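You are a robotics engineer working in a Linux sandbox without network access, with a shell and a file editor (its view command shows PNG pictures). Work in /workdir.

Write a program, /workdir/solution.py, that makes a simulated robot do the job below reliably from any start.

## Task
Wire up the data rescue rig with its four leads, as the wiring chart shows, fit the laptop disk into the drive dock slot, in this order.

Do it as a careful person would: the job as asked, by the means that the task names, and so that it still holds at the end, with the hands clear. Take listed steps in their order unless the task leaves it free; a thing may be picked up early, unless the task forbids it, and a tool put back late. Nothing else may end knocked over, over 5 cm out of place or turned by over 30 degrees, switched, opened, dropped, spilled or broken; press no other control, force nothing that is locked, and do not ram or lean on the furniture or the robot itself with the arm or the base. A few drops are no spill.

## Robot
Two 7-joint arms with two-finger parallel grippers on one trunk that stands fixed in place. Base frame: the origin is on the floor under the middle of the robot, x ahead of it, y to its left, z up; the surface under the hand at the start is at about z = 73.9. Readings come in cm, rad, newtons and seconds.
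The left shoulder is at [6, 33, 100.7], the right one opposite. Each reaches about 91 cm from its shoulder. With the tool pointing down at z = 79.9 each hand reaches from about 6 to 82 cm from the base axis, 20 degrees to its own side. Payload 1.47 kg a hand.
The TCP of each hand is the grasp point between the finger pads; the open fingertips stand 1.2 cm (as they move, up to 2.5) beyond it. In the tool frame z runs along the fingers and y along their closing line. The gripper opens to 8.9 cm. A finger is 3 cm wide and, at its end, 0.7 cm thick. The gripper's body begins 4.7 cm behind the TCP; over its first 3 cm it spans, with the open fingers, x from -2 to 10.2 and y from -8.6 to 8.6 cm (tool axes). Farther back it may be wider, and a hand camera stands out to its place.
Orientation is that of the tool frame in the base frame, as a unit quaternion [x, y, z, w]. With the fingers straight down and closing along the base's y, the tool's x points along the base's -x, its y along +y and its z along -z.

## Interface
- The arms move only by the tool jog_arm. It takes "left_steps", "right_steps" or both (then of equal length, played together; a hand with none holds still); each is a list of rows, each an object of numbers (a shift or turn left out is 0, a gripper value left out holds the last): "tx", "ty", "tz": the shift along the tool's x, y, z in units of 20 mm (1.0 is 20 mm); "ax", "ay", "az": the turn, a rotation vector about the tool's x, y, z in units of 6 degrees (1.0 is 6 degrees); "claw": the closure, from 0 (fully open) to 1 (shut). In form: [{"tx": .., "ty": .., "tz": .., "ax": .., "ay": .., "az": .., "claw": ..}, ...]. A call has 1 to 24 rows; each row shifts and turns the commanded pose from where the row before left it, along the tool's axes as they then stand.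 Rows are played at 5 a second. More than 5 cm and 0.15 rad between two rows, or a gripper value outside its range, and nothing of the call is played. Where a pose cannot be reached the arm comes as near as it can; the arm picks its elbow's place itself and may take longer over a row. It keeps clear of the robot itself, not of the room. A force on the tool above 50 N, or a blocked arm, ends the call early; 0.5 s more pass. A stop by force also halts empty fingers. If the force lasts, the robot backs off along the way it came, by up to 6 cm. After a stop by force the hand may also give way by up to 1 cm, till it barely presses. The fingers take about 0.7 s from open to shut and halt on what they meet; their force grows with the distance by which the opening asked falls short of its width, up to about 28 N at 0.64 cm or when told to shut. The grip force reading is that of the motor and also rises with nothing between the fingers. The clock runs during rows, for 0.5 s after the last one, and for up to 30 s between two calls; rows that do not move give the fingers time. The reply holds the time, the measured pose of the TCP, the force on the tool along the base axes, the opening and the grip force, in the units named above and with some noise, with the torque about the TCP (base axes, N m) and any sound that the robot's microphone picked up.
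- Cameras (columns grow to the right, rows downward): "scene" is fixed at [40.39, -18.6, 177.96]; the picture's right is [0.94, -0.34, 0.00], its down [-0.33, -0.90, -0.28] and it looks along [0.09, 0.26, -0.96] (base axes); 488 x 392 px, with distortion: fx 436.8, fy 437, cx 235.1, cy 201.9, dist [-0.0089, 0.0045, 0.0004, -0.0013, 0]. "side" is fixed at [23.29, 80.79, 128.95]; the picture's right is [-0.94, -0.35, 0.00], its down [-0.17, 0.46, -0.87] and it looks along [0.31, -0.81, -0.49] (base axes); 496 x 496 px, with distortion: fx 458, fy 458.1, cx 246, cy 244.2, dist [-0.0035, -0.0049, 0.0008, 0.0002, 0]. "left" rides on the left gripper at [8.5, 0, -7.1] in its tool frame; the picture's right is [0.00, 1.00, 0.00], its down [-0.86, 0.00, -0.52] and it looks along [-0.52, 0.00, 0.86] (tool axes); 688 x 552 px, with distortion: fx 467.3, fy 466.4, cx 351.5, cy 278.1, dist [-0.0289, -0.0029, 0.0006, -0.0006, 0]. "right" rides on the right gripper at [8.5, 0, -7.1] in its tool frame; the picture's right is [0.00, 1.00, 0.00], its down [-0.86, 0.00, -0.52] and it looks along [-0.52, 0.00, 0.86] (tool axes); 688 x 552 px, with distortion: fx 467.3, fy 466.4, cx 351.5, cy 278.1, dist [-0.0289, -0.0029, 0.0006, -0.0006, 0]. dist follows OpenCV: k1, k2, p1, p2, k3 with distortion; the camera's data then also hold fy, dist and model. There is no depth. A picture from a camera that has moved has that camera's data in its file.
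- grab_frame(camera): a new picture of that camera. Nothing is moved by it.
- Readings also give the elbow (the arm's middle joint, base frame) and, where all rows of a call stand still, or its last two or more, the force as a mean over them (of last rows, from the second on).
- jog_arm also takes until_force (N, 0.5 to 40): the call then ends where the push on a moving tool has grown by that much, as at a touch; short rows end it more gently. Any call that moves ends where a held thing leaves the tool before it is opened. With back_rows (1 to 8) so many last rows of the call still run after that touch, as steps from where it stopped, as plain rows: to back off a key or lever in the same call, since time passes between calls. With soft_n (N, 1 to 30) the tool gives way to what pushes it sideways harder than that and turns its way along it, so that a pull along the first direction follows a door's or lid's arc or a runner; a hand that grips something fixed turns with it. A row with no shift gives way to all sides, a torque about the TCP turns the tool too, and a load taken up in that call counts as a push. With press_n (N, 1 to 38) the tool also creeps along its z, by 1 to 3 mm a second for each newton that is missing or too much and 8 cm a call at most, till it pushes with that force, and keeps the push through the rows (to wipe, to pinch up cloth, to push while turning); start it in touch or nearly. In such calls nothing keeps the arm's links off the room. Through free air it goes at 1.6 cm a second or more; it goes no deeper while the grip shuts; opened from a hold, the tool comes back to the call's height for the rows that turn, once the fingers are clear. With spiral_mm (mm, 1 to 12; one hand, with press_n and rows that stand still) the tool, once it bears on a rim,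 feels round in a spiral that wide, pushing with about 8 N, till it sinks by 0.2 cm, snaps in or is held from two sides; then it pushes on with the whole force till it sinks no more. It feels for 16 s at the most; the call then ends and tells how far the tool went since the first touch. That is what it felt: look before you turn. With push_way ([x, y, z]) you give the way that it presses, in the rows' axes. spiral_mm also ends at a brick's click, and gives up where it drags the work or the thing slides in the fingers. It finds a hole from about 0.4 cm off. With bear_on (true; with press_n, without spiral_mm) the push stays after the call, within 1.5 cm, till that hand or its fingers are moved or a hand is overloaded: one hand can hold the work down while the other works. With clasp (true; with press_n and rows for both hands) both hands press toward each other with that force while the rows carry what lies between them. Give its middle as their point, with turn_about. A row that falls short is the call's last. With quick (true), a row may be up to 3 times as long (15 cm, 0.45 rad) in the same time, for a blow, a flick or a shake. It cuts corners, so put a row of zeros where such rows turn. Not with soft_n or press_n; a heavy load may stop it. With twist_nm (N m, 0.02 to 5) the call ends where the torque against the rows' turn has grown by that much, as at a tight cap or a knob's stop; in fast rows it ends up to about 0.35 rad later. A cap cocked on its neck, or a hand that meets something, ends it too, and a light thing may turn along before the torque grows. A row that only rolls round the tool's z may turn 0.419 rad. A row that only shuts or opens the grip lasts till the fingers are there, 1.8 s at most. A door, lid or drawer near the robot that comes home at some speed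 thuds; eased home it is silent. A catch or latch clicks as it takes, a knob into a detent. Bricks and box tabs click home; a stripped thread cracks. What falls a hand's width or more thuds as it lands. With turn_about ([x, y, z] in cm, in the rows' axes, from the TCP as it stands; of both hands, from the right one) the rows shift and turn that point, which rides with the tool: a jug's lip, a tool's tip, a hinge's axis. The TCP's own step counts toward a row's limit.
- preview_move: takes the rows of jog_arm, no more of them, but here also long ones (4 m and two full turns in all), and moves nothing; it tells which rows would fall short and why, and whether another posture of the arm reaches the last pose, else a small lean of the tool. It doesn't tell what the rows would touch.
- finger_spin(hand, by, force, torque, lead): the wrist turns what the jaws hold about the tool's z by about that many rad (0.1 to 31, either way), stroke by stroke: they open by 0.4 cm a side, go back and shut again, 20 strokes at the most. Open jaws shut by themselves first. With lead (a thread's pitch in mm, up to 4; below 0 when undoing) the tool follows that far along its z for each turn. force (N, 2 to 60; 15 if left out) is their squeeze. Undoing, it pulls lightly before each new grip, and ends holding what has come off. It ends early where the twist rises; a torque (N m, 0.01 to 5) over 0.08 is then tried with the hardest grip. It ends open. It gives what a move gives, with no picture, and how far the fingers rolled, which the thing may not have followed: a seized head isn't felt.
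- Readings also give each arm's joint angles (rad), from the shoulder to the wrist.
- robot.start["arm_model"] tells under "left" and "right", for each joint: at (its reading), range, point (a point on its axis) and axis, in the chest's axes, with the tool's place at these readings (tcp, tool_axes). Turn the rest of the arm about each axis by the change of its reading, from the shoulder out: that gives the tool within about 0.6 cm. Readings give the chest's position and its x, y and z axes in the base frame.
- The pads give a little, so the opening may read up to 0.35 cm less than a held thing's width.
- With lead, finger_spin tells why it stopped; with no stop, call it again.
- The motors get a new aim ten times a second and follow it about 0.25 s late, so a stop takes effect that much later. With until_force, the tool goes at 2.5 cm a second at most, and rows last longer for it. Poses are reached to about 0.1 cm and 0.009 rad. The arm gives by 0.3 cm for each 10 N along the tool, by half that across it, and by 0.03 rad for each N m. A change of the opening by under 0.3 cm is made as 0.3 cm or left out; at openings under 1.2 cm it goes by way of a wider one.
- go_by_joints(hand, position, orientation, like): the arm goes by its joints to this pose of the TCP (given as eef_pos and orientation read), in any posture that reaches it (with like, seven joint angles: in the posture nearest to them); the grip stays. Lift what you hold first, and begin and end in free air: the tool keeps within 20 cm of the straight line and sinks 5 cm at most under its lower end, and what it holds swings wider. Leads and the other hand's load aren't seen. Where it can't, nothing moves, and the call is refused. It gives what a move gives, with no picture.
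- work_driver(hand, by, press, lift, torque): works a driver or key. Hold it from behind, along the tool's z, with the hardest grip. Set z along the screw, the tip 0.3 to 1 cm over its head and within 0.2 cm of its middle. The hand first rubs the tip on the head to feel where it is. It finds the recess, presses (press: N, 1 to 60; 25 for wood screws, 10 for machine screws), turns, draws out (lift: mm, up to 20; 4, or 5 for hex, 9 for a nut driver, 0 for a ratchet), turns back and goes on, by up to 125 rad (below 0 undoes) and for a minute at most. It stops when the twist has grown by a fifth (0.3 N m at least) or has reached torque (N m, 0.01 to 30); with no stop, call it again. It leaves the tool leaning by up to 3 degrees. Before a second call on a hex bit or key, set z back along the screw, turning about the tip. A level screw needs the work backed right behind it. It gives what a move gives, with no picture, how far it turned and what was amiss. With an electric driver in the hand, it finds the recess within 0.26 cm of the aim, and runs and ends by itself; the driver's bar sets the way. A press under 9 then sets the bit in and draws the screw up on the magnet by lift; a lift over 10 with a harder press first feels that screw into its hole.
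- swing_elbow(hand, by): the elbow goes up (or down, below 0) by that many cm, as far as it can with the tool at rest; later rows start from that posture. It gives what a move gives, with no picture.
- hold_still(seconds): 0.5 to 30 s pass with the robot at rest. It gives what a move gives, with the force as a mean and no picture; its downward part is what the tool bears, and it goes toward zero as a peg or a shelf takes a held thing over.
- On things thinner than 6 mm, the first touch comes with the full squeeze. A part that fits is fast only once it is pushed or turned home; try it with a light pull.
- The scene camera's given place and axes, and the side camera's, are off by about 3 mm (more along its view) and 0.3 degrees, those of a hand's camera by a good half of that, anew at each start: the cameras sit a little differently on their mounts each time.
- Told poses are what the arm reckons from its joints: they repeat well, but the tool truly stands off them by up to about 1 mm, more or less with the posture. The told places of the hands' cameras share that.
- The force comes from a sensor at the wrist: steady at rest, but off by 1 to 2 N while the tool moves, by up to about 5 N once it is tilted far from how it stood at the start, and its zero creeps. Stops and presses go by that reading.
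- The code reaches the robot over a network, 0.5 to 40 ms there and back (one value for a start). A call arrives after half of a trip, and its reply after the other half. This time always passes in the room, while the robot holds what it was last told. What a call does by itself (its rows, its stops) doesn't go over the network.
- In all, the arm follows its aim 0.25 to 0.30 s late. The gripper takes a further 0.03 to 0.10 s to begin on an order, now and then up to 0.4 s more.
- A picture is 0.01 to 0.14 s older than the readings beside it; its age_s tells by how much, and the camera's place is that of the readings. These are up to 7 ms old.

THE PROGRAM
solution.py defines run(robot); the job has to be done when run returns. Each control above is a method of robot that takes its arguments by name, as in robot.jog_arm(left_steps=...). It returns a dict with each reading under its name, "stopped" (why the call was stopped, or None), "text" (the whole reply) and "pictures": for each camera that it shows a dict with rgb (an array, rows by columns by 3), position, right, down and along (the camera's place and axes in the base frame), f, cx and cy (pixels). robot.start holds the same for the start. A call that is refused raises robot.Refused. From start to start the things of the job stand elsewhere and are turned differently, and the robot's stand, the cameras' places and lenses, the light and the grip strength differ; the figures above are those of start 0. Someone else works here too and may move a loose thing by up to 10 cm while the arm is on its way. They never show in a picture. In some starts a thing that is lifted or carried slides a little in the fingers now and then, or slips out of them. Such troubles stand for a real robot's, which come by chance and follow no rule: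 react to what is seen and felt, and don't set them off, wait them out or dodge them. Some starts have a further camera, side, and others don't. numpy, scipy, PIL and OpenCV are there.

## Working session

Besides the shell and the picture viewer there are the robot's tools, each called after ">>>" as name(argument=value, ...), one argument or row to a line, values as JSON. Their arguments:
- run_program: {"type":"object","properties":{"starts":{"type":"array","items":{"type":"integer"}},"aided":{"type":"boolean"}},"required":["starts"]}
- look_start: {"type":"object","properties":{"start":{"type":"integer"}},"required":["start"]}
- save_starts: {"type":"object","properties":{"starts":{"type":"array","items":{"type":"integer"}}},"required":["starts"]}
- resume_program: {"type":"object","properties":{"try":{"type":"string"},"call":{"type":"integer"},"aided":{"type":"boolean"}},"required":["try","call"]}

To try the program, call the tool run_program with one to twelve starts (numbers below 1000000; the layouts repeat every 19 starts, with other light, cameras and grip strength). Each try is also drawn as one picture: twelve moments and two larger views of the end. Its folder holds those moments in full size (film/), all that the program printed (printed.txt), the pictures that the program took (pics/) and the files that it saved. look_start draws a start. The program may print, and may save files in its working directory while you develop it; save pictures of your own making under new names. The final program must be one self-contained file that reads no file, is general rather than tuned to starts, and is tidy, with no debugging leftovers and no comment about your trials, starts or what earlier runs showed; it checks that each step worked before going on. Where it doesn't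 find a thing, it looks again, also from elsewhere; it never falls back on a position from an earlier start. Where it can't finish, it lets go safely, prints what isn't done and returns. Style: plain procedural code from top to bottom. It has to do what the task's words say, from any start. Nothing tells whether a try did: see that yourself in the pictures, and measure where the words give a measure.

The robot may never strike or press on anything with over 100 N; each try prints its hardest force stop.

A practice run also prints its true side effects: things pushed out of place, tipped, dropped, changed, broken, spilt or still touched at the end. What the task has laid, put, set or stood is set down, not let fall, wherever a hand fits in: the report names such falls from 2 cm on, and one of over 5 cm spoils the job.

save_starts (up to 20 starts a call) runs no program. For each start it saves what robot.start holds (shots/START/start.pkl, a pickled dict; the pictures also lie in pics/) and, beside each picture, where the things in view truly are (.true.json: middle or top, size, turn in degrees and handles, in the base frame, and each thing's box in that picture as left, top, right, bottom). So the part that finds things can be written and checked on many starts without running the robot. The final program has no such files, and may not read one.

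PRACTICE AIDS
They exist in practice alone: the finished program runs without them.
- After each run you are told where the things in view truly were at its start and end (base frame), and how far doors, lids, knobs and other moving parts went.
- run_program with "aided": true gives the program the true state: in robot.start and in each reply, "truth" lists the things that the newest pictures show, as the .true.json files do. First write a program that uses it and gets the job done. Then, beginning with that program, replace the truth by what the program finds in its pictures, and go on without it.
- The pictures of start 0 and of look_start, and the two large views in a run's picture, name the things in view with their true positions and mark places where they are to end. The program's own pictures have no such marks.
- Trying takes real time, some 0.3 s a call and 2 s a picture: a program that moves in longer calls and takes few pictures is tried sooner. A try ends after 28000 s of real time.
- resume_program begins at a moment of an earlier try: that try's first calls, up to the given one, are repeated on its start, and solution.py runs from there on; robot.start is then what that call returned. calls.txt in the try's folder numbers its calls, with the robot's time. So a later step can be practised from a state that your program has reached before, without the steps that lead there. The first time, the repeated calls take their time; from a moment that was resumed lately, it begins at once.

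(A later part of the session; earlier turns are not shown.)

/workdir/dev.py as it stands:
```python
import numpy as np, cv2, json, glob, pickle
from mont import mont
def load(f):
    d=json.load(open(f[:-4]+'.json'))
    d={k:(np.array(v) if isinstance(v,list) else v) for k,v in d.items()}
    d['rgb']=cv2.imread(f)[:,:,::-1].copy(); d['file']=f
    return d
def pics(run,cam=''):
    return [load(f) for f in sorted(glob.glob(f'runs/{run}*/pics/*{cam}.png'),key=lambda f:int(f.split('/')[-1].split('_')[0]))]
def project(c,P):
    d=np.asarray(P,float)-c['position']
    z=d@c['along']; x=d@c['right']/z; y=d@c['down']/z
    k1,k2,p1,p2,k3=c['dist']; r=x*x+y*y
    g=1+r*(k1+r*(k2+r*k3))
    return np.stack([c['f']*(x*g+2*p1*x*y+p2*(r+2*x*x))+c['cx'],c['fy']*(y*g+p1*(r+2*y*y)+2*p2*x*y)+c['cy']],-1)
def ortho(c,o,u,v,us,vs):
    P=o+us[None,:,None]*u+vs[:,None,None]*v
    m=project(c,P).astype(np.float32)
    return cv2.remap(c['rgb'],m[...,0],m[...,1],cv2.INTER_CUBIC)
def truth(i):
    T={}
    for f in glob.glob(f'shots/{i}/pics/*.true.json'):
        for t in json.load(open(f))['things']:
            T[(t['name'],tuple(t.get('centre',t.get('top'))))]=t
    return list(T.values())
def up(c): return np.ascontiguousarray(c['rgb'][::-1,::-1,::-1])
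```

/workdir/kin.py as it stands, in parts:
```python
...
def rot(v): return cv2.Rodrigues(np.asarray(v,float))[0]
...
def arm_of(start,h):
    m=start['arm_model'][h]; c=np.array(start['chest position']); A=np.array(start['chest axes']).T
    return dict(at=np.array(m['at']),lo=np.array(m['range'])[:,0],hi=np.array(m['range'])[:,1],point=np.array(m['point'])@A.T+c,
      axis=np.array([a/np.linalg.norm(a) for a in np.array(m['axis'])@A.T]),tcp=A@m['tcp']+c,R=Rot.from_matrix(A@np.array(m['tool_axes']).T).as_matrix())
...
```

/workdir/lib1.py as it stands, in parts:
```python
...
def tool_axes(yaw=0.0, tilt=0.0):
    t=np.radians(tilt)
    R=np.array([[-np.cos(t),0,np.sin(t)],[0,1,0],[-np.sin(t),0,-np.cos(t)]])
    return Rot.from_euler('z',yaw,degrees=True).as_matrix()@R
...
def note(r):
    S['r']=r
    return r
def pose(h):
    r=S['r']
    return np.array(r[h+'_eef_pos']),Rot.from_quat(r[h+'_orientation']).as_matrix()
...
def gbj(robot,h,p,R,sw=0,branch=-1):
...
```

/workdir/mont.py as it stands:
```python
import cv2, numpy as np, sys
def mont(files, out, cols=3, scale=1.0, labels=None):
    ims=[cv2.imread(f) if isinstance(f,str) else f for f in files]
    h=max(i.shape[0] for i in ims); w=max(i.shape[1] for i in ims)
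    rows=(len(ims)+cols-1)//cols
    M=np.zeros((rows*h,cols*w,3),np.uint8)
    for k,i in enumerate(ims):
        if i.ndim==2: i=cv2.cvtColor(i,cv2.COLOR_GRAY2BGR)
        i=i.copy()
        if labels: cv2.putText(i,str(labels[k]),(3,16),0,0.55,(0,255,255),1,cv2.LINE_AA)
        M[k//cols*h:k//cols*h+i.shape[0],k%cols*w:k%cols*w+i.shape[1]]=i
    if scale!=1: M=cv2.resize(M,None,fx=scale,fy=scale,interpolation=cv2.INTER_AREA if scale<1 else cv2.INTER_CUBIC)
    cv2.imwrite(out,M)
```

>>> run_program(
  starts=[0],
  aided=true,
)

```text
start 0: the program ran to its end; ended at 71 s after 80 calls; force stops 0; side effects: none; picture: runs/004_start0/film.png
truly, at the start (base frame, cm): red power lead middle [38.6, 25.1, 74.2]; red power plug middle [47.1, 32.0, 74.5], turned -64.0 degrees; red power plug middle [49.3, 27.5, 74.5], turned -64.0 degrees; blue data lead middle [42.6, 2.2, 74.3]; blue data plug middle [51.8, 8.0, 74.4], turned -71.0 degrees; blue data plug middle [53.5, 3.3, 74.4], turned -70.0 degrees; yellow network lead middle [46.4, -0.9, 74.2]; yellow network plug middle [57.5, -3.9, 74.6], turned -118.0 degrees; yellow network plug middle [54.2, -8.3, 74.6], turned -115.0 degrees; black video lead middle [34.6, -23.2, 74.1]; black video plug middle [46.8, -16.0, 74.4], turned -80.0 degrees; black video plug middle [48.5, -25.8, 74.4], turned -80.0 degrees; laptop disk middle [43.0, 40.7, 79.6], turned -14.0 degrees; drive dock slot top [67.4, 23.0, 78.3], turned -89.0 degrees; drive stand middle [43.0, 40.7, 75.3], turned -14.0 degrees
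truly, at the end (base frame, cm): red power lead middle [38.6, 25.1, 74.2]; red power plug middle [47.1, 32.0, 74.5], turned -64.0 degrees; red power plug middle [49.3, 27.5, 74.5], turned -64.0 degrees; blue data lead middle [42.6, 2.2, 74.3]; blue data plug middle [51.8, 8.0, 74.4], turned -71.0 degrees; blue data plug middle [53.5, 3.3, 74.4], turned -70.0 degrees; yellow network lead middle [46.4, -0.9, 74.2]; yellow network plug middle [57.5, -3.9, 74.6], turned -118.0 degrees; yellow network plug middle [54.2, -8.3, 74.6], turned -115.0 degrees; black video lead middle [34.6, -23.2, 74.1]; black video plug middle [46.8, -16.0, 74.4], turned -80.0 degrees; black video plug middle [48.5, -25.8, 74.4], turned -80.0 degrees; laptop disk middle [43.0, 40.7, 79.6], turned -14.0 degrees; drive dock slot top [67.4, 23.0, 78.3], turned -89.0 degrees; drive stand middle [43.0, 40.7, 75.3], turned -14.0 degrees; return label middle [46.9, 67.0, 81.4], turned -89.0 degrees
8] dq [-0.02 -0.    0.02  0.   -0.01 -0.01  0.  ] None 1.2
gbj right [58. -4. 81.] err [0.04 0.   0.02] [0.   0.11 0.11] q [ 0.51  0.6   0.    1.68 -0.    0.87 -2.63] dq [-0.01  0.    0.02 -0.   -0.01  0.    0.  ] None 1.1
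gbj right [ 52. -12.  88.] err [-0.01  0.   -0.04] [0.11 0.   0.11] q [ 0.43  0.22  0.    2.03 -0.    0.89 -2.71] dq [-0.01 -0.    0.01  0.   -0.   -0.    0.  ] None 2.0
gbj right [ 58. -12.  81.] err [-0.01  0.07 -0.06] [0.   0.11 0.11] q [ 0.38  0.49  0.    1.85 -0.    0.8  -2.76] dq [-0.01  0.    0.01 -0.   -0.01  0.    0.  ] None 1.2
gbj right [ 52. -17.  88.] err [-0.01  0.06  0.  ] [ 0.11 -0.23  0.11] q [ 0.33  0.16  0.    2.11 -0.    0.87 -2.81] dq [-0.01 -0.    0.01  0.   -0.   -0.01  0.  ] None 1.2
gbj right [ 58. -17.  81.] err [-0.06 -0.02  0.02] [0.11 0.   0.11] q [ 0.3   0.45  0.    1.92 -0.    0.77 -2.84] dq [-0.01 -0.    0.01  0.   -0.   -0.    0.  ] None 1.9
gbj right [ 52. -27.  88.] err [-0.04 -0.03  0.05] [ 0.   -0.11  0.  ] q [ 1.46  0.5  -1.43  2.16  0.61  0.99  2.83] dq [ 0.01  0.01 -0.01  0.    0.02  0.01 -0.01] None 7.1
['clock: 60.1']
gbj right [ 58. -27.  81.] err [ 0.01 -0.02  0.02] [-0.11  0.11  0.11] q [ 0.99  0.64 -0.98  1.97  0.69  0.9   2.79] dq [ 0.  0. -0. -0.  0.  0. -0.] None 1.3
['clock: 61.4']
gbj right [ 52. -32.  88.] err [-0.01 -0.01  0.02] [ 0.11 -0.23  0.11] q [ 1.32  0.34 -1.35  2.19  0.42  0.92  2.85] dq [ 0.   -0.01 -0.    0.   -0.01 -0.01  0.  ] None 1.2
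gbj right [ 58. -32.  81.] err [-0.04  0.    0.01] [-0.11  0.11 -0.23] q [ 0.73  0.51 -0.76  2.01  0.49  0.81  2.83] dq [-0.   -0.    0.    0.   -0.01 -0.    0.01] None 1.5
move right [ 58. -32.  78.] err [ 0.01 -0.01  0.07] [-0.11 -0.11 -0.23] F [0.4, 0.0, 0.2] w 8.88 None 64.9
[0.691, 0.569, -0.712, 2.014, 0.541, 0.75, 2.796] 20.648322839053055
move right [ 50. -32.  85.] err [-0.04 -0.03  0.05] [-0.11 -0.11 -0.23] F [0.1, 0.3, 0.1] w 8.88 None 66.8
[0.997, 0.131, -0.981, 2.318, 0.157, 0.756, 3.049] 6.432705158137119
move right [ 45. -32.  85.] err [ 0.02 -0.06 -0.05] [ 0.   -0.34 -0.23] F [-0.1, -0.1, -0.1] w 8.88 None 68.0
[1.923, 0.234, -1.894, 2.492, 0.328, 0.747, 2.923] 13.218595973603264
move right [ 45. -32.  78.] err [ 0.01 -0.04 -0.05] [-0.11  0.   -0.23] F [-0.1, -0.2, -0.3] w 8.88 None 69.2
[1.189, 0.278, -1.112, 2.52, 0.485, 0.55, 2.815] 14.2819478967469
move right [ 58. -32.  81.] err [-0.01 -0.03 -0.02] [-0.11  0.   -0.23] F [0.0, 0.2, 0.0] w 8.88 None 70.7
[0.843, 0.581, -0.897, 1.998, 0.604, 0.852, 2.752] 25.57621493492519
```

```bash
cd /workdir; cut -c1-200 runs/004_start0/printed.txt | sed 's/ F \[.*w 8.88//; s/ q \[.*dq/ dq/' | head -37
```

```text
gbj right [ 40. -25. 100.] err [ 0.02 -0.07 -0.03] [0.23 0.   0.11] dq [ 0.03 -0.   -0.02  0.   -0.01  0.    0.  ] None 1.5
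['clock: 1.5']
gbj left [50. 30. 95.] err [-0.01 -0.05  0.11] [ 0.11  0.   -0.11] dq [ 0.02  0.04 -0.   -0.01 -0.04  0.02  0.03] None 3.1
gbj left [52. 36. 88.] err [-0.03  0.05  0.  ] [-0.11  0.    0.  ] dq [-0.01  0.01  0.01  0.   -0.01  0.    0.  ] None 1.1
gbj left [58. 36. 81.] err [ 0.05 -0.02  0.02] [-0.11  0.34  0.11] dq [ 0.01  0.   -0.   -0.    0.01  0.   -0.  ] None 1.3
gbj left [52. 32. 88.] err [-0.03  0.03 -0.02] [ 0.11 -0.34  0.11] dq [-0.01  0.    0.01  0.   -0.01 -0.    0.01] None 1.3
gbj left [58. 32. 81.] err [ 0.03 -0.1  -0.04] [ 0.   -0.11  0.11] dq [ 0.01 -0.   -0.01  0.    0.01 -0.01  0.  ] None 1.5
gbj left [52. 25. 88.] err [-0.05 -0.01 -0.02] [0.   0.   0.11] dq [ 0.02 -0.01 -0.03  0.    0.01 -0.   -0.01] None 1.3
gbj left [58. 25. 81.] err [-0.01  0.02  0.03] [-0.11  0.23  0.11] dq [-0.02  0.    0.02 -0.   -0.01  0.01  0.  ] None 1.4
gbj left [52. 21. 88.] err [-0.04  0.03  0.03] [ 0.23 -0.23  0.23] dq [ 0.02 -0.01 -0.02  0.    0.01 -0.   -0.  ] None 1.3
gbj left [58. 21. 81.] err [-0.02  0.04 -0.01] [0.   0.23 0.23] dq [-0.02  0.01  0.02 -0.   -0.01  0.    0.01] None 1.4
gbj left [52. 12. 88.] err [-0.01 -0.07  0.  ] [-0.11 -0.23 -0.11] dq [ 0. -0.  0.  0.  0. -0. -0.] None 1.6
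gbj left [58. 12. 81.] err [-0.02 -0.01 -0.02] [0.   0.23 0.  ] dq [-0.  0.  0. -0.  0.  0. -0.] None 1.1
gbj left [52.  7. 88.] err [ 0.04 -0.02  0.03] [-0.11 -0.23  0.  ] dq [-0.04 -0.    0.05  0.   -0.02 -0.    0.01] None 1.0
gbj left [58.  7. 81.] err [-0.03  0.03 -0.01] [0.   0.11 0.  ] dq [-0.04  0.    0.04  0.   -0.03  0.    0.02] None 1.2
[0, 0, 0] move left [58.  7. 81.] err [-0.03  0.01  0.04] [0. 0. 0.] None 20.9
[0, 0.02, 0] move left [58.    7.02 81.  ] err [-0.03 -0.01  0.04] [0. 0. 0.] None 21.7
[0, 0.02, 0] move left [58.    7.04 81.  ] err [-0.03 -0.03  0.04] [0. 0. 0.] None 22.4
[0, 0.05, 0] move left [58.    7.09 81.  ] err [0.03 0.02 0.03] [0. 0. 0.] None 23.2
[0, -0.05, 0] move left [58.    7.04 81.  ] err [-0.02 -0.03  0.02] [0. 0. 0.] None 24.0
[0, -0.05, 0] move left [58.    6.99 81.  ] err [-0.02  0.03  0.02] [0. 0. 0.] None 24.7
[0, 0, 0.03] move left [58.    6.99 81.03] err [-0.02  0.03 -0.01] [0. 0. 0.] None 25.5
[0, 0, 0.03] move left [58.    6.99 81.06] err [-0.02  0.03 -0.04] [0. 0. 0.] None 26.2
[0, 0, 0.03] move left [58.    6.99 81.09] err [-0.02  0.03 -0.07] [0. 0. 0.] None 27.0
[0, 0, -0.03] move left [58.    6.99 81.06] err [-0.02  0.03 -0.04] [0. 0. 0.] None 27.8
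[0, 0, -0.03] move left [58.    6.99 81.03] err [-0.02  0.03 -0.01] [0. 0. 0.] None 28.5
[0, 0, -0.1] move left [58.    6.99 80.93] err [-0.01  0.01  0.  ] [0. 0. 0.] None 29.3
[0.05, 0, 0] move left [58.05  6.99 80.93] err [0.02 0.   0.  ] [0. 0. 0.] None 30.0
[0.5, 0, 0] move left [58.55  6.99 80.93] err [-0.03  0.01 -0.03] [0. 0. 0.] None 30.8
[-0.5, 0, 0] move left [58.05  6.99 80.93] err [-0.01 -0.02  0.02] [0. 0. 0.] None 31.6
[0.5, 0, 0] move left [58.55  6.99 80.93] err [-0.05  0.04 -0.06] [0. 0. 0.] None 32.3
[0, 1, 0] move left [58.55  7.99 80.93] err [-0.02 -0.01 -0.01] [-0.11  0.   -0.11] None 33.1
[0, -1, 0] move left [58.55  6.99 80.93] err [ 0.02  0.01 -0.05] [0. 0. 0.] None 33.8
[0, 0, 1] move left [58.55  6.99 81.93] err [-0.06  0.01 -0.01] [0. 0. 0.] None 34.6
[0, 0, -1] move left [58.55  6.99 80.93] err [-0.01 -0.02  0.05] [0. 0. 0.] None 35.4
gbj left [ 42.  30. 100.] err [-0.02  0.04 -0.07] [-0.34  0.   -0.11] dq [ 0.11  0.07 -0.07 -0.   -0.07  0.03  0.06] None 3.5
gbj right [52.  7. 88.] err [-0.08  0.06  0.  ] [0.   0.   0.11] dq [ 0.01  0.   -0.01  0.    0.01  0.   -0.01] None 2.0
```

```bash
cd /workdir; cat > sweep.py <<'E'
from dev import *
from scipy.optimize import least_squares
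np.set_printoptions(precision=3,suppress=True,linewidth=160)
P=pics('004')[4:]
Z=np.array([0,0,1.])
def fingermask(c):
    m=np.ones((552,688),np.uint8)
    for poly in ([[0,0],[135,0],[175,105],[150,200],[95,200],[0,40]],[[688,0],[540,0],[498,105],[520,200],[585,200],[688,50]]):
        cv2.fillPoly(m,[np.array([687,551])-np.array(poly)],0)
    return m
def view(c,o,u,us,vs):
    Q=o+us[None,:,None]*u+vs[:,None,None]*Z
    m=project(c,Q).astype(np.float32)
    g=cv2.cvtColor(c['rgb'],cv2.COLOR_RGB2GRAY).astype(np.float32)
    return cv2.remap(g,m[...,0],m[...,1],cv2.INTER_CUBIC),cv2.remap(cv2.erode(fingermask(c),np.ones((5,5)),borderValue=0),m[...,0],m[...,1],cv2.INTER_NEAREST)>0
devs=dict(power=('left',37.3,5.5,[0,1,2,3]),dock=('left',23,6,[4,5,6,7]),comp=('right',2.7,11,[12,13,14,15,16,17]),server=('right',-17.3,5,[18,19,20,21]),monitor=('right',-32,6,[22,23,24,25]))
res={};ims=[]
for n,(h,y,hw,idx) in devs.items():
    def frame(x): a=x[1]; return np.array([x[0],y,73.9]),np.array([np.sin(a),-np.cos(a),0])
    def resid(x,s,M=None):
        o,u=frame(x); V=[view(P[i],o,u,np.arange(-hw+.7,hw-.7,.03),np.arange(5.9,.35,-.03)) for i in idx]
        if M is None: M=np.array([cv2.erode(v[1].astype(np.uint8),np.ones((31,31)))>0 for v in V]); return M
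        G=np.array([cv2.GaussianBlur(v[0],(0,0),s)-cv2.GaussianBlur(v[0],(0,0),s*2+3) for v in V])
        G=np.array([g/g[m].std() if m.sum()>1000 else g*0 for g,m in zip(G,M)])
        mean=(G*M).sum(0)/np.maximum(M.sum(0),1)
        return ((G-mean)*M)[:,::2,::2].ravel()
    x=np.array([63.2,0.02]);M=resid(x,1)
    x[0]=min(np.arange(62,65.5,.1),key=lambda t:(resid([t,.02],4,M)**2).sum())
    for s in (4,2,1):
        M=resid(x,1); x0=x.copy()
        x=x0+(least_squares(lambda d:resid(x0+(d-1)*[1,.1],s,M),[1.,1.],diff_step=1e-2).x-1)*[1,.1]
    print(n,x[0],np.degrees(x[1])); res[n]=(frame(x),idx)
    o,u=frame(x); us=np.arange(-hw-1,hw+1,.02);vs=np.arange(9.5,-.5,-.02)
    V=[view(P[i],o,u,us,vs) for i in idx]
    W=np.array([v[1]*(3 if i%2 else 1) for v,i in zip(V,idx)])
    im=(np.array([v[0] for v in V])*W).sum(0)/np.maximum(W.sum(0),1)
    im=cv2.cvtColor(np.clip(im*255/im.max(),0,255).astype(np.uint8),8)
    for k in range(-hw-1,hw+1): cv2.putText(im,'|%d'%k,(int((k+hw+1)*50)-1,12),0,.4,(0,0,255))
    for k in range(0,10): cv2.putText(im,'_%d'%k,(0,int((9.5-k)*50)-1),0,.4,(0,0,255))
    ims.append(im)
pickle.dump(res,open('planes.pkl','wb'))
a=np.hstack([ims[0],ims[1],ims[3]]);b=np.hstack([ims[2],ims[4]])
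mont([a,b],'v/a.png',1)
E
python3 sweep.py
```

```text
power 61.700838541784975 0.22675245301836514Traceback (most recent call last):
  File "/workdir/sweep.py", line 38, in <module>
    for k in range(-hw-1,hw+1): cv2.putText(im,'|%d'%k,(int((k+hw+1)*50)-1,12),0,.4,(0,0,255))
             ~~~~~^^^^^^^^^^^^
TypeError: 'float' object cannot be interpreted as an integer
```

```bash
cd /workdir; sed -i 's/range(-hw-1,hw+1): cv2/range(-int(hw),int(hw)+1): cv2/; s/np.arange(62,65.5,.1)/np.arange(61,65.5,.1)/; s/37.3,5.5/37.3,5/' sweep.py; python3 sweep.py
```

```text
power 61.6931094152829 0.38098894121706395
dock 62.00052521543242 1.523617016601683
comp 62.24967657849735 1.3751218051961924
server 62.78282523086265 1.2341294078656415
monitor 63.311286788890804 2.6379842887325995
```

View /workdir/v/a.png

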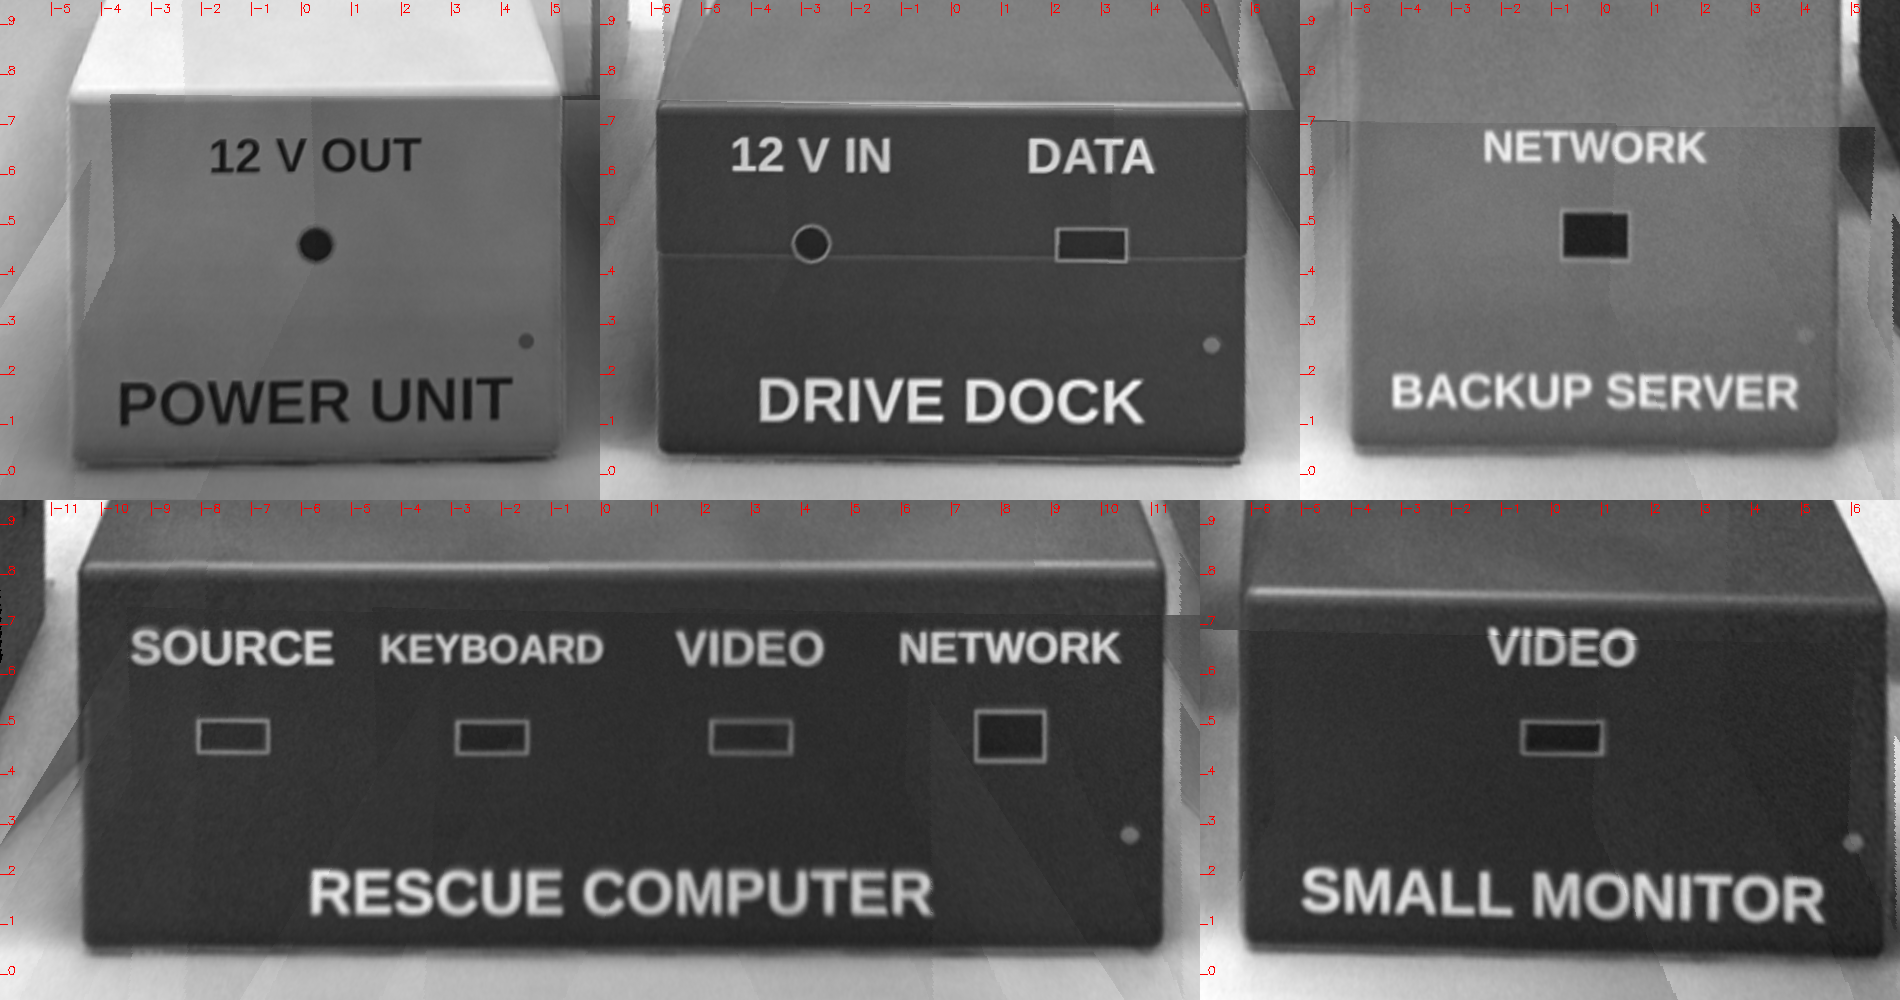

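```bash
cd /workdir; cat > ba.py <<'E'
from dev import *
from kin import rot
from scipy.optimize import least_squares
np.set_printoptions(precision=3,suppress=True,linewidth=160)
src=open('sweep.py').read(); exec(src[src.index('Z=np'):src.index('devs=')])
P4=pics('004')[4:]
P=P4+[c for c in pics('002')[4:17] if 'side' not in c['file']]+pics('003')[4:]
res=pickle.load(open('planes.pkl','rb'))
pts=dict(power=[(-1.4,6.35),(1.9,6.35),(.3,4.58),(-3.1,1.4),(0,1.4),(3.7,1.4)],dock=[(-3.9,6.35),(3.5,6.35),(-2.8,4.58),(2.8,4.58),(-3.3,1.4),(0,1.4),(3.3,1.4)],
 comp=[(-8.8,6.5),(-3,6.5),(3,6.5),(9.7,6.5),(-7.36,4.72),(-2.18,4.7),(3,4.7),(8.2,4.72),(-5.2,1.6),(0,1.6),(6,1.6)],server=[(-1.8,6.5),(1.5,6.5),(-.1,4.75),(-3.6,1.6),(0,1.6),(3.3,1.6)],monitor=[(-.7,6.5),(1.2,6.5),(.23,4.7),(-4.3,1.6),(0,1.6),(4.8,1.5)])
X=[];obs=[];names=[]
for n,((o,u),idx) in res.items():
    for (a,b) in pts[n]:
        p=o+a*u+b*Z; s=np.arange(-.75,.751,.025); sv=np.arange(.6,-.601,-.025); S=np.arange(-1.35,1.351,.025); SV=np.arange(1.2,-1.201,-.025)
        cand=[(np.linalg.norm(P[i]['position']-p),i) for i in idx if view(P[i],p,u,s,sv)[1].all()]
        if not cand: continue
        ref=view(P[min(cand)[1]],p,u,s,sv)[0]
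        for i,c in enumerate(P):
            d=p-c['position']
            if d@c['along']<0.6*np.linalg.norm(d) or np.linalg.norm(d)>34 or d[0]<.45*np.linalg.norm(d): continue
            im,m=view(c,p,u,S,SV)
            r=cv2.matchTemplate(im,ref,cv2.TM_CCOEFF_NORMED); _,v,_,(x,y)=cv2.minMaxLoc(r)
            if v<.85 or not(0<x<r.shape[1]-1 and 0<y<r.shape[0]-1) or not m[y:y+len(sv),x:x+len(s)].all(): continue
            dx=(r[y,x-1]-r[y,x+1])/2/(r[y,x-1]+r[y,x+1]-2*v); dy=(r[y-1,x]-r[y+1,x])/2/(r[y-1,x]+r[y+1,x]-2*v)
            obs.append((i,len(X),project(c,p+u*(x+dx-24)*.025-Z*(y+dy-24)*.025)))
        X.append(p);names.append((n,a,b))
X=np.array(X); used=sorted({o[0] for o in obs}); print(len(obs),len(used))
def adj(c,m):
    A=np.stack([c['right'],c['down'],c['along']],1); B=A@rot(m[3:6])
    return dict(c,position=c['position']+A@m[:3],right=B[:,0],down=B[:,1],along=B[:,2])
by={i:(np.array([o[1] for o in obs if o[0]==i]),np.array([o[2] for o in obs if o[0]==i])) for i in used}
def f(v,sp,sr):
    Y=X+v[12:12+X.size].reshape(-1,3); E=v[12+X.size:].reshape(-1,6); out=[]
    for k,i in enumerate(used):
        m=(v[:6] if 'left' in P[i]['file'] else v[6:12])+E[k]
        out.append((project(adj(P[i],m),Y[by[i][0]])-by[i][1]).ravel()/.2)
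    return np.concatenate(out+[(E/np.repeat([sp,sr],3)).ravel(),v[:12]/np.tile(np.repeat([.3,.005],3),2)])
r=least_squares(f,np.zeros(12+X.size+6*len(used)),args=(.03,.0005),loss='soft_l1',x_scale='jac',max_nfev=25)
v=r.x; print('L',v[:3],np.degrees(v[3:6]),'R',v[6:9],np.degrees(v[9:12]),'rms px',.2*np.sqrt(np.mean(r.fun[:2*len(obs)]**2)))
E=v[12+X.size:].reshape(-1,6); print('per-pic',E[:,:3].std(0),np.degrees(E[:,3:].std(0)))
Y=X+v[12:12+X.size].reshape(-1,3)
planes={}
for n in res:
    k=[j for j,m in enumerate(names) if m[0]==n]; b=np.polyfit(Y[k,1],Y[k,0],1); planes[n]=b
    print(n,'yaw',-np.degrees(np.arctan(b[0])).round(2),'flat',np.std(np.polyval(b,Y[k,1])-Y[k,0]).round(3),[Y[j] for j in k if 4<names[j][2]<5])
pickle.dump(dict(L=v[:6],R=v[6:12],planes=planes,cams={P[i]['file']:{k:w for k,w in adj(P[i],(v[:6] if 'left' in P[i]['file'] else v[6:12])+E[j]).items() if k!='rgb'} for j,i in enumerate(used)}),open('ba.pkl','wb'))
E
time python3 ba.py
```

```text
388 65
L [-0.004 -0.009 -0.015] [ 0.026 -0.     0.026] R [-0.004  0.006  0.013] [-0.014 -0.    -0.142] rms px 0.3857594599489181
per-pic [0.053 0.054 0.047] [0.033 0.025 0.033]
power yaw 0.87 flat 0.008 [array([61.674, 37.004, 78.486])]
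dock yaw 1.42 flat 0.011 [array([61.914, 25.791, 78.477]), array([62.053, 20.152, 78.509])]
comp yaw 1.38 flat 0.013 [array([62.098, 10.115, 78.599]), array([62.197,  4.934, 78.604]), array([62.343, -0.28 , 78.641]), array([62.451, -5.509, 78.631])]
server yaw 1.5 flat 0.011 [array([ 62.773, -17.197,  78.667])]
monitor yaw 2.58 flat 0.015 [array([ 63.283, -32.237,  78.583])]
real	0m38.423s
user	0m44.566s
sys	0m0.320s
```

```bash
cd /workdir; cat >> lib1.py <<'E'
def extra(r): 
    e=[l for l in r['text'].split('\n') if not l.startswith(('left_','right_','chest','clock','left joints','right joints'))]
    if e: print('   >>',e)
_move=move
def move(robot,h,p,R,step=4.0,claw=None,**kw):
    r=_move(robot,h,p,R,step,claw,**kw); extra(r); return r
def heading(y): return np.array([np.cos(np.radians(y)),np.sin(np.radians(y)),0])
UP=np.array([0,0,1.])
def trial(robot,h,c,yaw,size,sock,syaw,sw1,sw2,off=(0,0)):
    g=lambda:robot.grab_frame(camera=h)
    w,t,L=size; n=heading(yaw); R=tool_axes(yaw)
    tip=2.85
    p=np.array([c[0],c[1],73.9+2.45])+n*(L/2-tip)
    gbj(robot,h,p+6*UP,R,sw1)
    move(robot,h,p+.7*UP,R,claw=1-(w+1.6)/8.9); g()
    move(robot,h,p-.5*UP,R,step=.1,until_force=3)
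    q=pose(h)[0]; p[2]=q[2]+.2
    move(robot,h,p,R)
    r=note(robot.jog_arm(**{h+'_steps':[{'claw':1}]})); print('grip',r[h+'_grip_width'],r[h+'_grasp_force'],r[h+'_ft_force'],r[h+'_eef_pos']); g()
    z0=r[h+'_eef_pos'][2]
    move(robot,h,p+4*UP,R); g()
    n=heading(syaw); R=tool_axes(syaw)
    s=np.array(sock)-n*tip+off[0]*np.cross(UP,n); s[2]=z0+4.6-t/2+off[1]
    gbj(robot,h,s-2.5*n,R,sw2); move(robot,h,s-2*n,R); g()
    move(robot,h,s-.4*n,R); g()
    for d in np.arange(-.2,1.5,.15):
        r=move(robot,h,s+d*n,R)
        if abs(r[h+'_ft_force'][0])>36 or r['stopped']: break
    g()
    q=pose(h)[0]; move(robot,h,q,R)
    r=note(robot.jog_arm(**{h+'_steps':[{'claw':1-(w+1.0)/8.9}]})); g()
    move(robot,h,q+6*UP-2*n,R); g()
E
cat lib1.py > solution.py; cat >> solution.py <<'E'
def run(robot):
    note(robot.start)
    trial(robot,'left',(49.3,27.5),26,(1.2,1.2,4.0),(61.91,25.79,78.48),1.4,0,10)
    gbj(robot,'left',[42,30,100],tool_axes(),30)
    trial(robot,'right',(53.5,3.3),20,(1.7,1.0,3.9),(62.1,10.115,78.6),1.4,-10,0)
E
```

```text
(no output)
```

>>> run_program(
  starts=[0],
  aided=true,
)

```text
start 0: the program ran to its end; ended at 49 s after 65 calls; force stops 0; side effects: none; picture: runs/005_start0/film.png
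truly, at the start (base frame, cm): red power lead middle [38.6, 25.1, 74.2]; red power plug middle [47.1, 32.0, 74.5], turned -64.0 degrees; red power plug middle [49.3, 27.5, 74.5], turned -64.0 degrees; blue data lead middle [42.6, 2.2, 74.3]; blue data plug middle [51.8, 8.0, 74.4], turned -71.0 degrees; blue data plug middle [53.5, 3.3, 74.4], turned -70.0 degrees; yellow network lead middle [46.4, -0.9, 74.2]; yellow network plug middle [57.5, -3.9, 74.6], turned -118.0 degrees; yellow network plug middle [54.2, -8.3, 74.6], turned -115.0 degrees; black video lead middle [34.6, -23.2, 74.1]; black video plug middle [46.8, -16.0, 74.4], turned -80.0 degrees; black video plug middle [48.5, -25.8, 74.4], turned -80.0 degrees; laptop disk middle [43.0, 40.7, 79.6], turned -14.0 degrees; drive dock slot top [67.4, 23.0, 78.3], turned -89.0 degrees; drive stand middle [43.0, 40.7, 75.3], turned -14.0 degrees
truly, at the end (base frame, cm): red power lead middle [48.4, 23.5, 75.4]; red power plug middle [48.6, 35.0, 74.5], turned -23.0 degrees; red power plug middle [60.9, 25.7, 78.4], turned -88.0 degrees; blue data lead middle [50.7, 11.5, 75.4]; blue data plug middle [59.7, 7.7, 74.4], turned -127.0 degrees; blue data plug middle [61.2, 10.2, 78.4], turned -88.0 degrees; yellow network lead middle [46.4, -0.9, 74.2]; yellow network plug middle [57.5, -3.9, 74.6], turned -118.0 degrees; yellow network plug middle [54.2, -8.3, 74.6], turned -115.0 degrees; black video lead middle [34.6, -23.2, 74.1]; black video plug middle [46.8, -16.0, 74.4], turned -80.0 degrees; black video plug middle [48.5, -25.8, 74.4], turned -80.0 degrees; laptop disk middle [43.0, 40.7, 79.6], turned -14.0 degrees; drive dock slot top [67.4, 23.0, 78.3], turned -89.0 degrees; drive stand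 middle [43.0, 40.7, 75.3], turned -14.0 degrees; wiring chart middle [87.7, 9.0, 91.0], turned -88.0 degrees
s was asked; the commanded pose now lies on the row's line, as far along as the tool got 31.6
   >> ["stopped in row 12 (right hand): the force on the tool changed by as much as was asked; the commanded pose now lies on the row's line, as far along as the tool got"]
move right [52.65  2.99 76.5 ] err [-0.09  0.03 -0.04] [-0.21 -0.15 -0.08] F [0.1, 0.0, 0.3] w 3.27 None 32.4
grip 1.71 27.9 [0.0, 0.1, 0.3] [52.58, 3.0, 76.48]
move right [52.65  2.99 80.5 ] err [-0.12 -0.06 -0.04] [ 0.04 -0.23 -0.19] F [-0.1, -0.2, -0.1] w 1.71 None 34.2
gbj right [56.75  9.98 80.58] err [ 0.01 -0.04 -0.02] [-0.11 -0.23  0.09] q [ 0.7   0.85  0.    1.25 -0.    1.04 -2.46] dq [-0.01 -0.    0.01  0.01 -0.01 -0.01  0.01] None 1.3
move right [57.25 10.   80.58] err [-0.02 -0.02  0.01] [ 0.   -0.11  0.09] F [-0.2, -0.1, -0.1] w 1.71 None 36.2
move right [58.85 10.04 80.58] err [-0.04  0.05  0.03] [ 0.   -0.11  0.2 ] F [-0.2, 0.2, 0.0] w 1.71 None 37.0
move right [59.05 10.04 80.58] err [0.05 0.03 0.03] [ 0.   -0.11  0.09] F [-0.1, 0.0, 0.0] w 1.71 None 37.8
move right [59.2  10.04 80.58] err [-0.01 -0.02 -0.03] [ 0.   -0.11  0.09] F [-0.3, 0.2, -0.2] w 1.71 None 38.6
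move right [59.35 10.05 80.58] err [-0.05  0.02 -0.07] [-0.11 -0.12  0.09] F [-0.3, 0.2, -0.1] w 1.71 None 39.3
move right [59.5  10.05 80.58] err [-0.03 -0.01 -0.08] [0.  0.  0.2] F [-1.5, -0.5, 2.8] w 1.71 None 40.1
move right [59.65 10.06 80.58] err [-0.09  0.02 -0.05] [-0.    0.11  0.2 ] F [-2.1, 0.3, -1.8] w 1.71 None 40.9
move right [59.8  10.06 80.58] err [-0.21  0.03 -0.05] [-0.    0.23  0.2 ] F [-3.3, 0.2, -1.2] w 1.71 None 41.6
move right [59.95 10.06 80.58] err [-0.23  0.09 -0.04] [-0.12  0.23  0.2 ] F [-4.8, -0.8, -0.5] w 1.71 None 42.4
move right [60.1  10.07 80.58] err [-0.31  0.08 -0.06] [-0.12  0.34  0.2 ] F [-6.8, -1.4, 0.6] w 1.71 None 43.1
move right [60.25 10.07 80.58] err [-0.38  0.12 -0.03] [-0.12  0.46  0.2 ] F [-9.0, -2.0, 0.8] w 1.71 None 43.9
move right [60.4  10.07 80.58] err [-0.48  0.13 -0.03] [-0.12  0.46  0.2 ] F [-10.6, -3.0, 2.2] w 1.71 None 44.6
move right [60.55 10.08 80.58] err [-0.51  0.11 -0.04] [-0.12  0.46  0.2 ] F [-9.5, -2.0, 0.7] w 1.71 None 45.4
move right [60.7  10.08 80.58] err [-0.5   0.13 -0.04] [-0.12  0.46  0.2 ] F [-9.7, -1.9, 0.9] w 1.71 None 46.2
move right [60.2  10.21 80.54] err [ 0.01  0.   -0.02] [ 0.   -0.11  0.09] F [-1.3, 0.3, -0.9] w 1.71 None 47.0
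move right [58.2  10.16 86.54] err [-0.04  0.03 -0.03] [ 0.   -0.11  0.2 ] F [0.2, -0.1, 0.3] w 2.67 None 49.0
```

```bash
cd /workdir; cut -c1-230 runs/005_start0/printed.txt | sed 's/ q \[.*dq/ dq/; s/^move [a-z]* //' | head -32; cat > show.py <<'E'
import sys
from dev import *
P=[c for c in pics(sys.argv[1]) if not c['file'].split('/')[-1].startswith('000')]
sel=eval(sys.argv[2]); crop=eval(sys.argv[3]) if len(sys.argv)>3 else (0,552,0,688); cols=int(sys.argv[4]) if len(sys.argv)>4 else 3; sc=float(sys.argv[5]) if len(sys.argv)>5 else 1
mont([(up(P[i]) if P[i]['rgb'].shape[1]==688 else P[i]['rgb'][:,:,::-1])[crop[0]:crop[1],crop[2]:crop[3]] for i in sel],'v/a.png',cols,sc,labels=[f"{i}:{P[i]['file'].split('/')[-1][:5]}" for i in sel])
E
python3 show.py 005 "range(16)" "(0,400,150,530)" 4
```

```text
gbj left [48.54 27.13 82.35] err [-0.04  0.04 -0.  ] [-0.16  0.2   0.24] dq [ 0.07  0.   -0.08 -0.    0.02  0.   -0.01] None 1.8
[48.54 27.13 77.05] err [ 0.02 -0.02  0.03] [-0.19  0.31  0.24] F [0.0, -0.1, 0.2] w 2.79 None 2.7
[48.54 27.13 75.85] err [ 0.   -0.03  0.52] [-0.19  0.31  0.24] F [0.1, 0.3, 0.0] w 2.79 stopped in row 10 (left hand): the force on the tool changed by as much as was asked; the commanded pose now lies on the row's line
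   >> ["stopped in row 10 (left hand): the force on the tool changed by as much as was asked; the commanded pose now lies on the row's line, as far along as the tool got"]
[48.54 27.13 76.57] err [-0.02  0.    0.03] [ 0.19 -0.31 -0.35] F [0.0, 0.2, 0.0] w 2.79 None 6.1
grip 1.2 27.8 [0.2, 0.2, -0.1] [48.52, 27.14, 76.59]
[48.54 27.13 80.57] err [-0.06 -0.03 -0.02] [ 0.19 -0.31 -0.35] F [-0.1, 0.3, -0.3] w 1.2 None 7.8
gbj left [56.56 25.66 80.59] err [ 0.03 -0.03  0.01] [-0.    0.11  0.2 ] dq [-0.01  0.    0.01 -0.   -0.    0.    0.01] None 1.4
[57.06 25.67 80.59] err [-0.02  0.02  0.01] [-0.    0.11  0.32] F [-0.1, 0.1, -0.2] w 1.2 None 10.0
[58.66 25.71 80.59] err [ 0.01  0.03 -0.02] [-0.    0.11  0.2 ] F [0.3, 0.2, -0.3] w 1.2 None 10.8
[58.86 25.72 80.59] err [ 0.05 -0.06 -0.02] [-0.    0.11  0.2 ] F [0.2, 0.3, 0.0] w 1.2 None 11.6
[59.01 25.72 80.59] err [ 0.02  0.04 -0.03] [-0.    0.11  0.32] F [0.0, 0.1, -0.2] w 1.2 None 12.3
[59.16 25.72 80.59] err [-0.05 -0.03 -0.05] [-0.    0.11  0.2 ] F [0.1, 0.1, -0.2] w 1.2 None 13.1
[59.31 25.73 80.59] err [-0.04  0.   -0.04] [-0.    0.23  0.2 ] F [-1.6, -0.2, 0.4] w 1.2 None 13.8
[59.46 25.73 80.59] err [-0.14  0.02 -0.01] [-0.    0.34  0.2 ] F [-3.3, -0.2, 0.1] w 1.2 None 14.6
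[59.61 25.73 80.59] err [-0.17 -0.04 -0.05] [-0.    0.34  0.2 ] F [-4.7, -0.6, -0.4] w 1.2 None 15.4
[59.76 25.74 80.59] err [-0.2  -0.08 -0.07] [-0.12  0.46  0.09] F [-5.3, -1.3, -0.3] w 1.2 None 16.1
[59.91 25.74 80.59] err [-0.3  -0.08 -0.07] [-0.01  0.57  0.09] F [-7.0, -0.8, 0.7] w 1.2 None 16.9
[60.06 25.74 80.59] err [-0.4  -0.1  -0.06] [-0.01  0.69  0.2 ] F [-8.8, -0.2, 1.8] w 1.2 None 17.6
[60.21 25.75 80.59] err [-0.47 -0.1  -0.06] [-0.01  0.8   0.09] F [-11.2, -0.4, 3.1] w 1.2 None 18.4
[60.36 25.75 80.59] err [-0.35 -0.09 -0.06] [-0.01  0.69  0.2 ] F [-8.5, -0.5, 1.3] w 1.2 None 19.2
   >> ['heard: snap']
[60.51 25.76 80.59] err [-0.4  -0.1  -0.06] [-0.01  0.69  0.09] F [-9.2, -0.9, 1.6] w 1.2 None 19.9
[60.11 25.66 80.53] err [-0.01 -0.01 -0.02] [-0.    0.11  0.32] F [-1.1, -0.2, -0.4] w 1.2 None 20.7
[58.11 25.61 86.53] err [-0.02 -0.02 -0.02] [-0.    0.11  0.09] F [0.1, 0.3, -0.1] w 2.19 None 22.8
gbj left [ 42.  30. 100.] err [ 0.04  0.   -0.02] [ 0.11 -0.11  0.  ] dq [ 0.11  0.06 -0.07 -0.01 -0.07  0.03  0.06] None 2.8
gbj right [52.65  2.99 82.35] err [-0.   -0.03 -0.04] [-0.04  0.23 -0.08] dq [-0.02  0.01  0.02 -0.01 -0.01  0.01  0.01] None 1.7
[52.65  2.99 77.05] err [-0.01 -0.06 -0.02] [-0.04  0.23 -0.08] F [0.2, 0.0, 0.1] w 3.27 None 28.8
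[52.65  2.99 75.85] err [0.05 0.01 0.45] [-0.04  0.23 -0.08] F [-0.2, -0.2, 0.4] w 3.27 stopped in row 12 (right hand): the force on the tool changed by as much as was asked; the commanded pose now lies on the row's lin
   >> ["stopped in row 12 (right hand): the force on the tool changed by as much as was asked; the commanded pose now lies on the row's line, as far along as the tool got"]
[52.65  2.99 76.5 ] err [-0.09  0.03 -0.04] [-0.21 -0.15 -0.08] F [0.1, 0.0, 0.3] w 3.27 None 32.4
grip 1.71 27.9 [0.0, 0.1, 0.3] [52.58, 3.0, 76.48]
```

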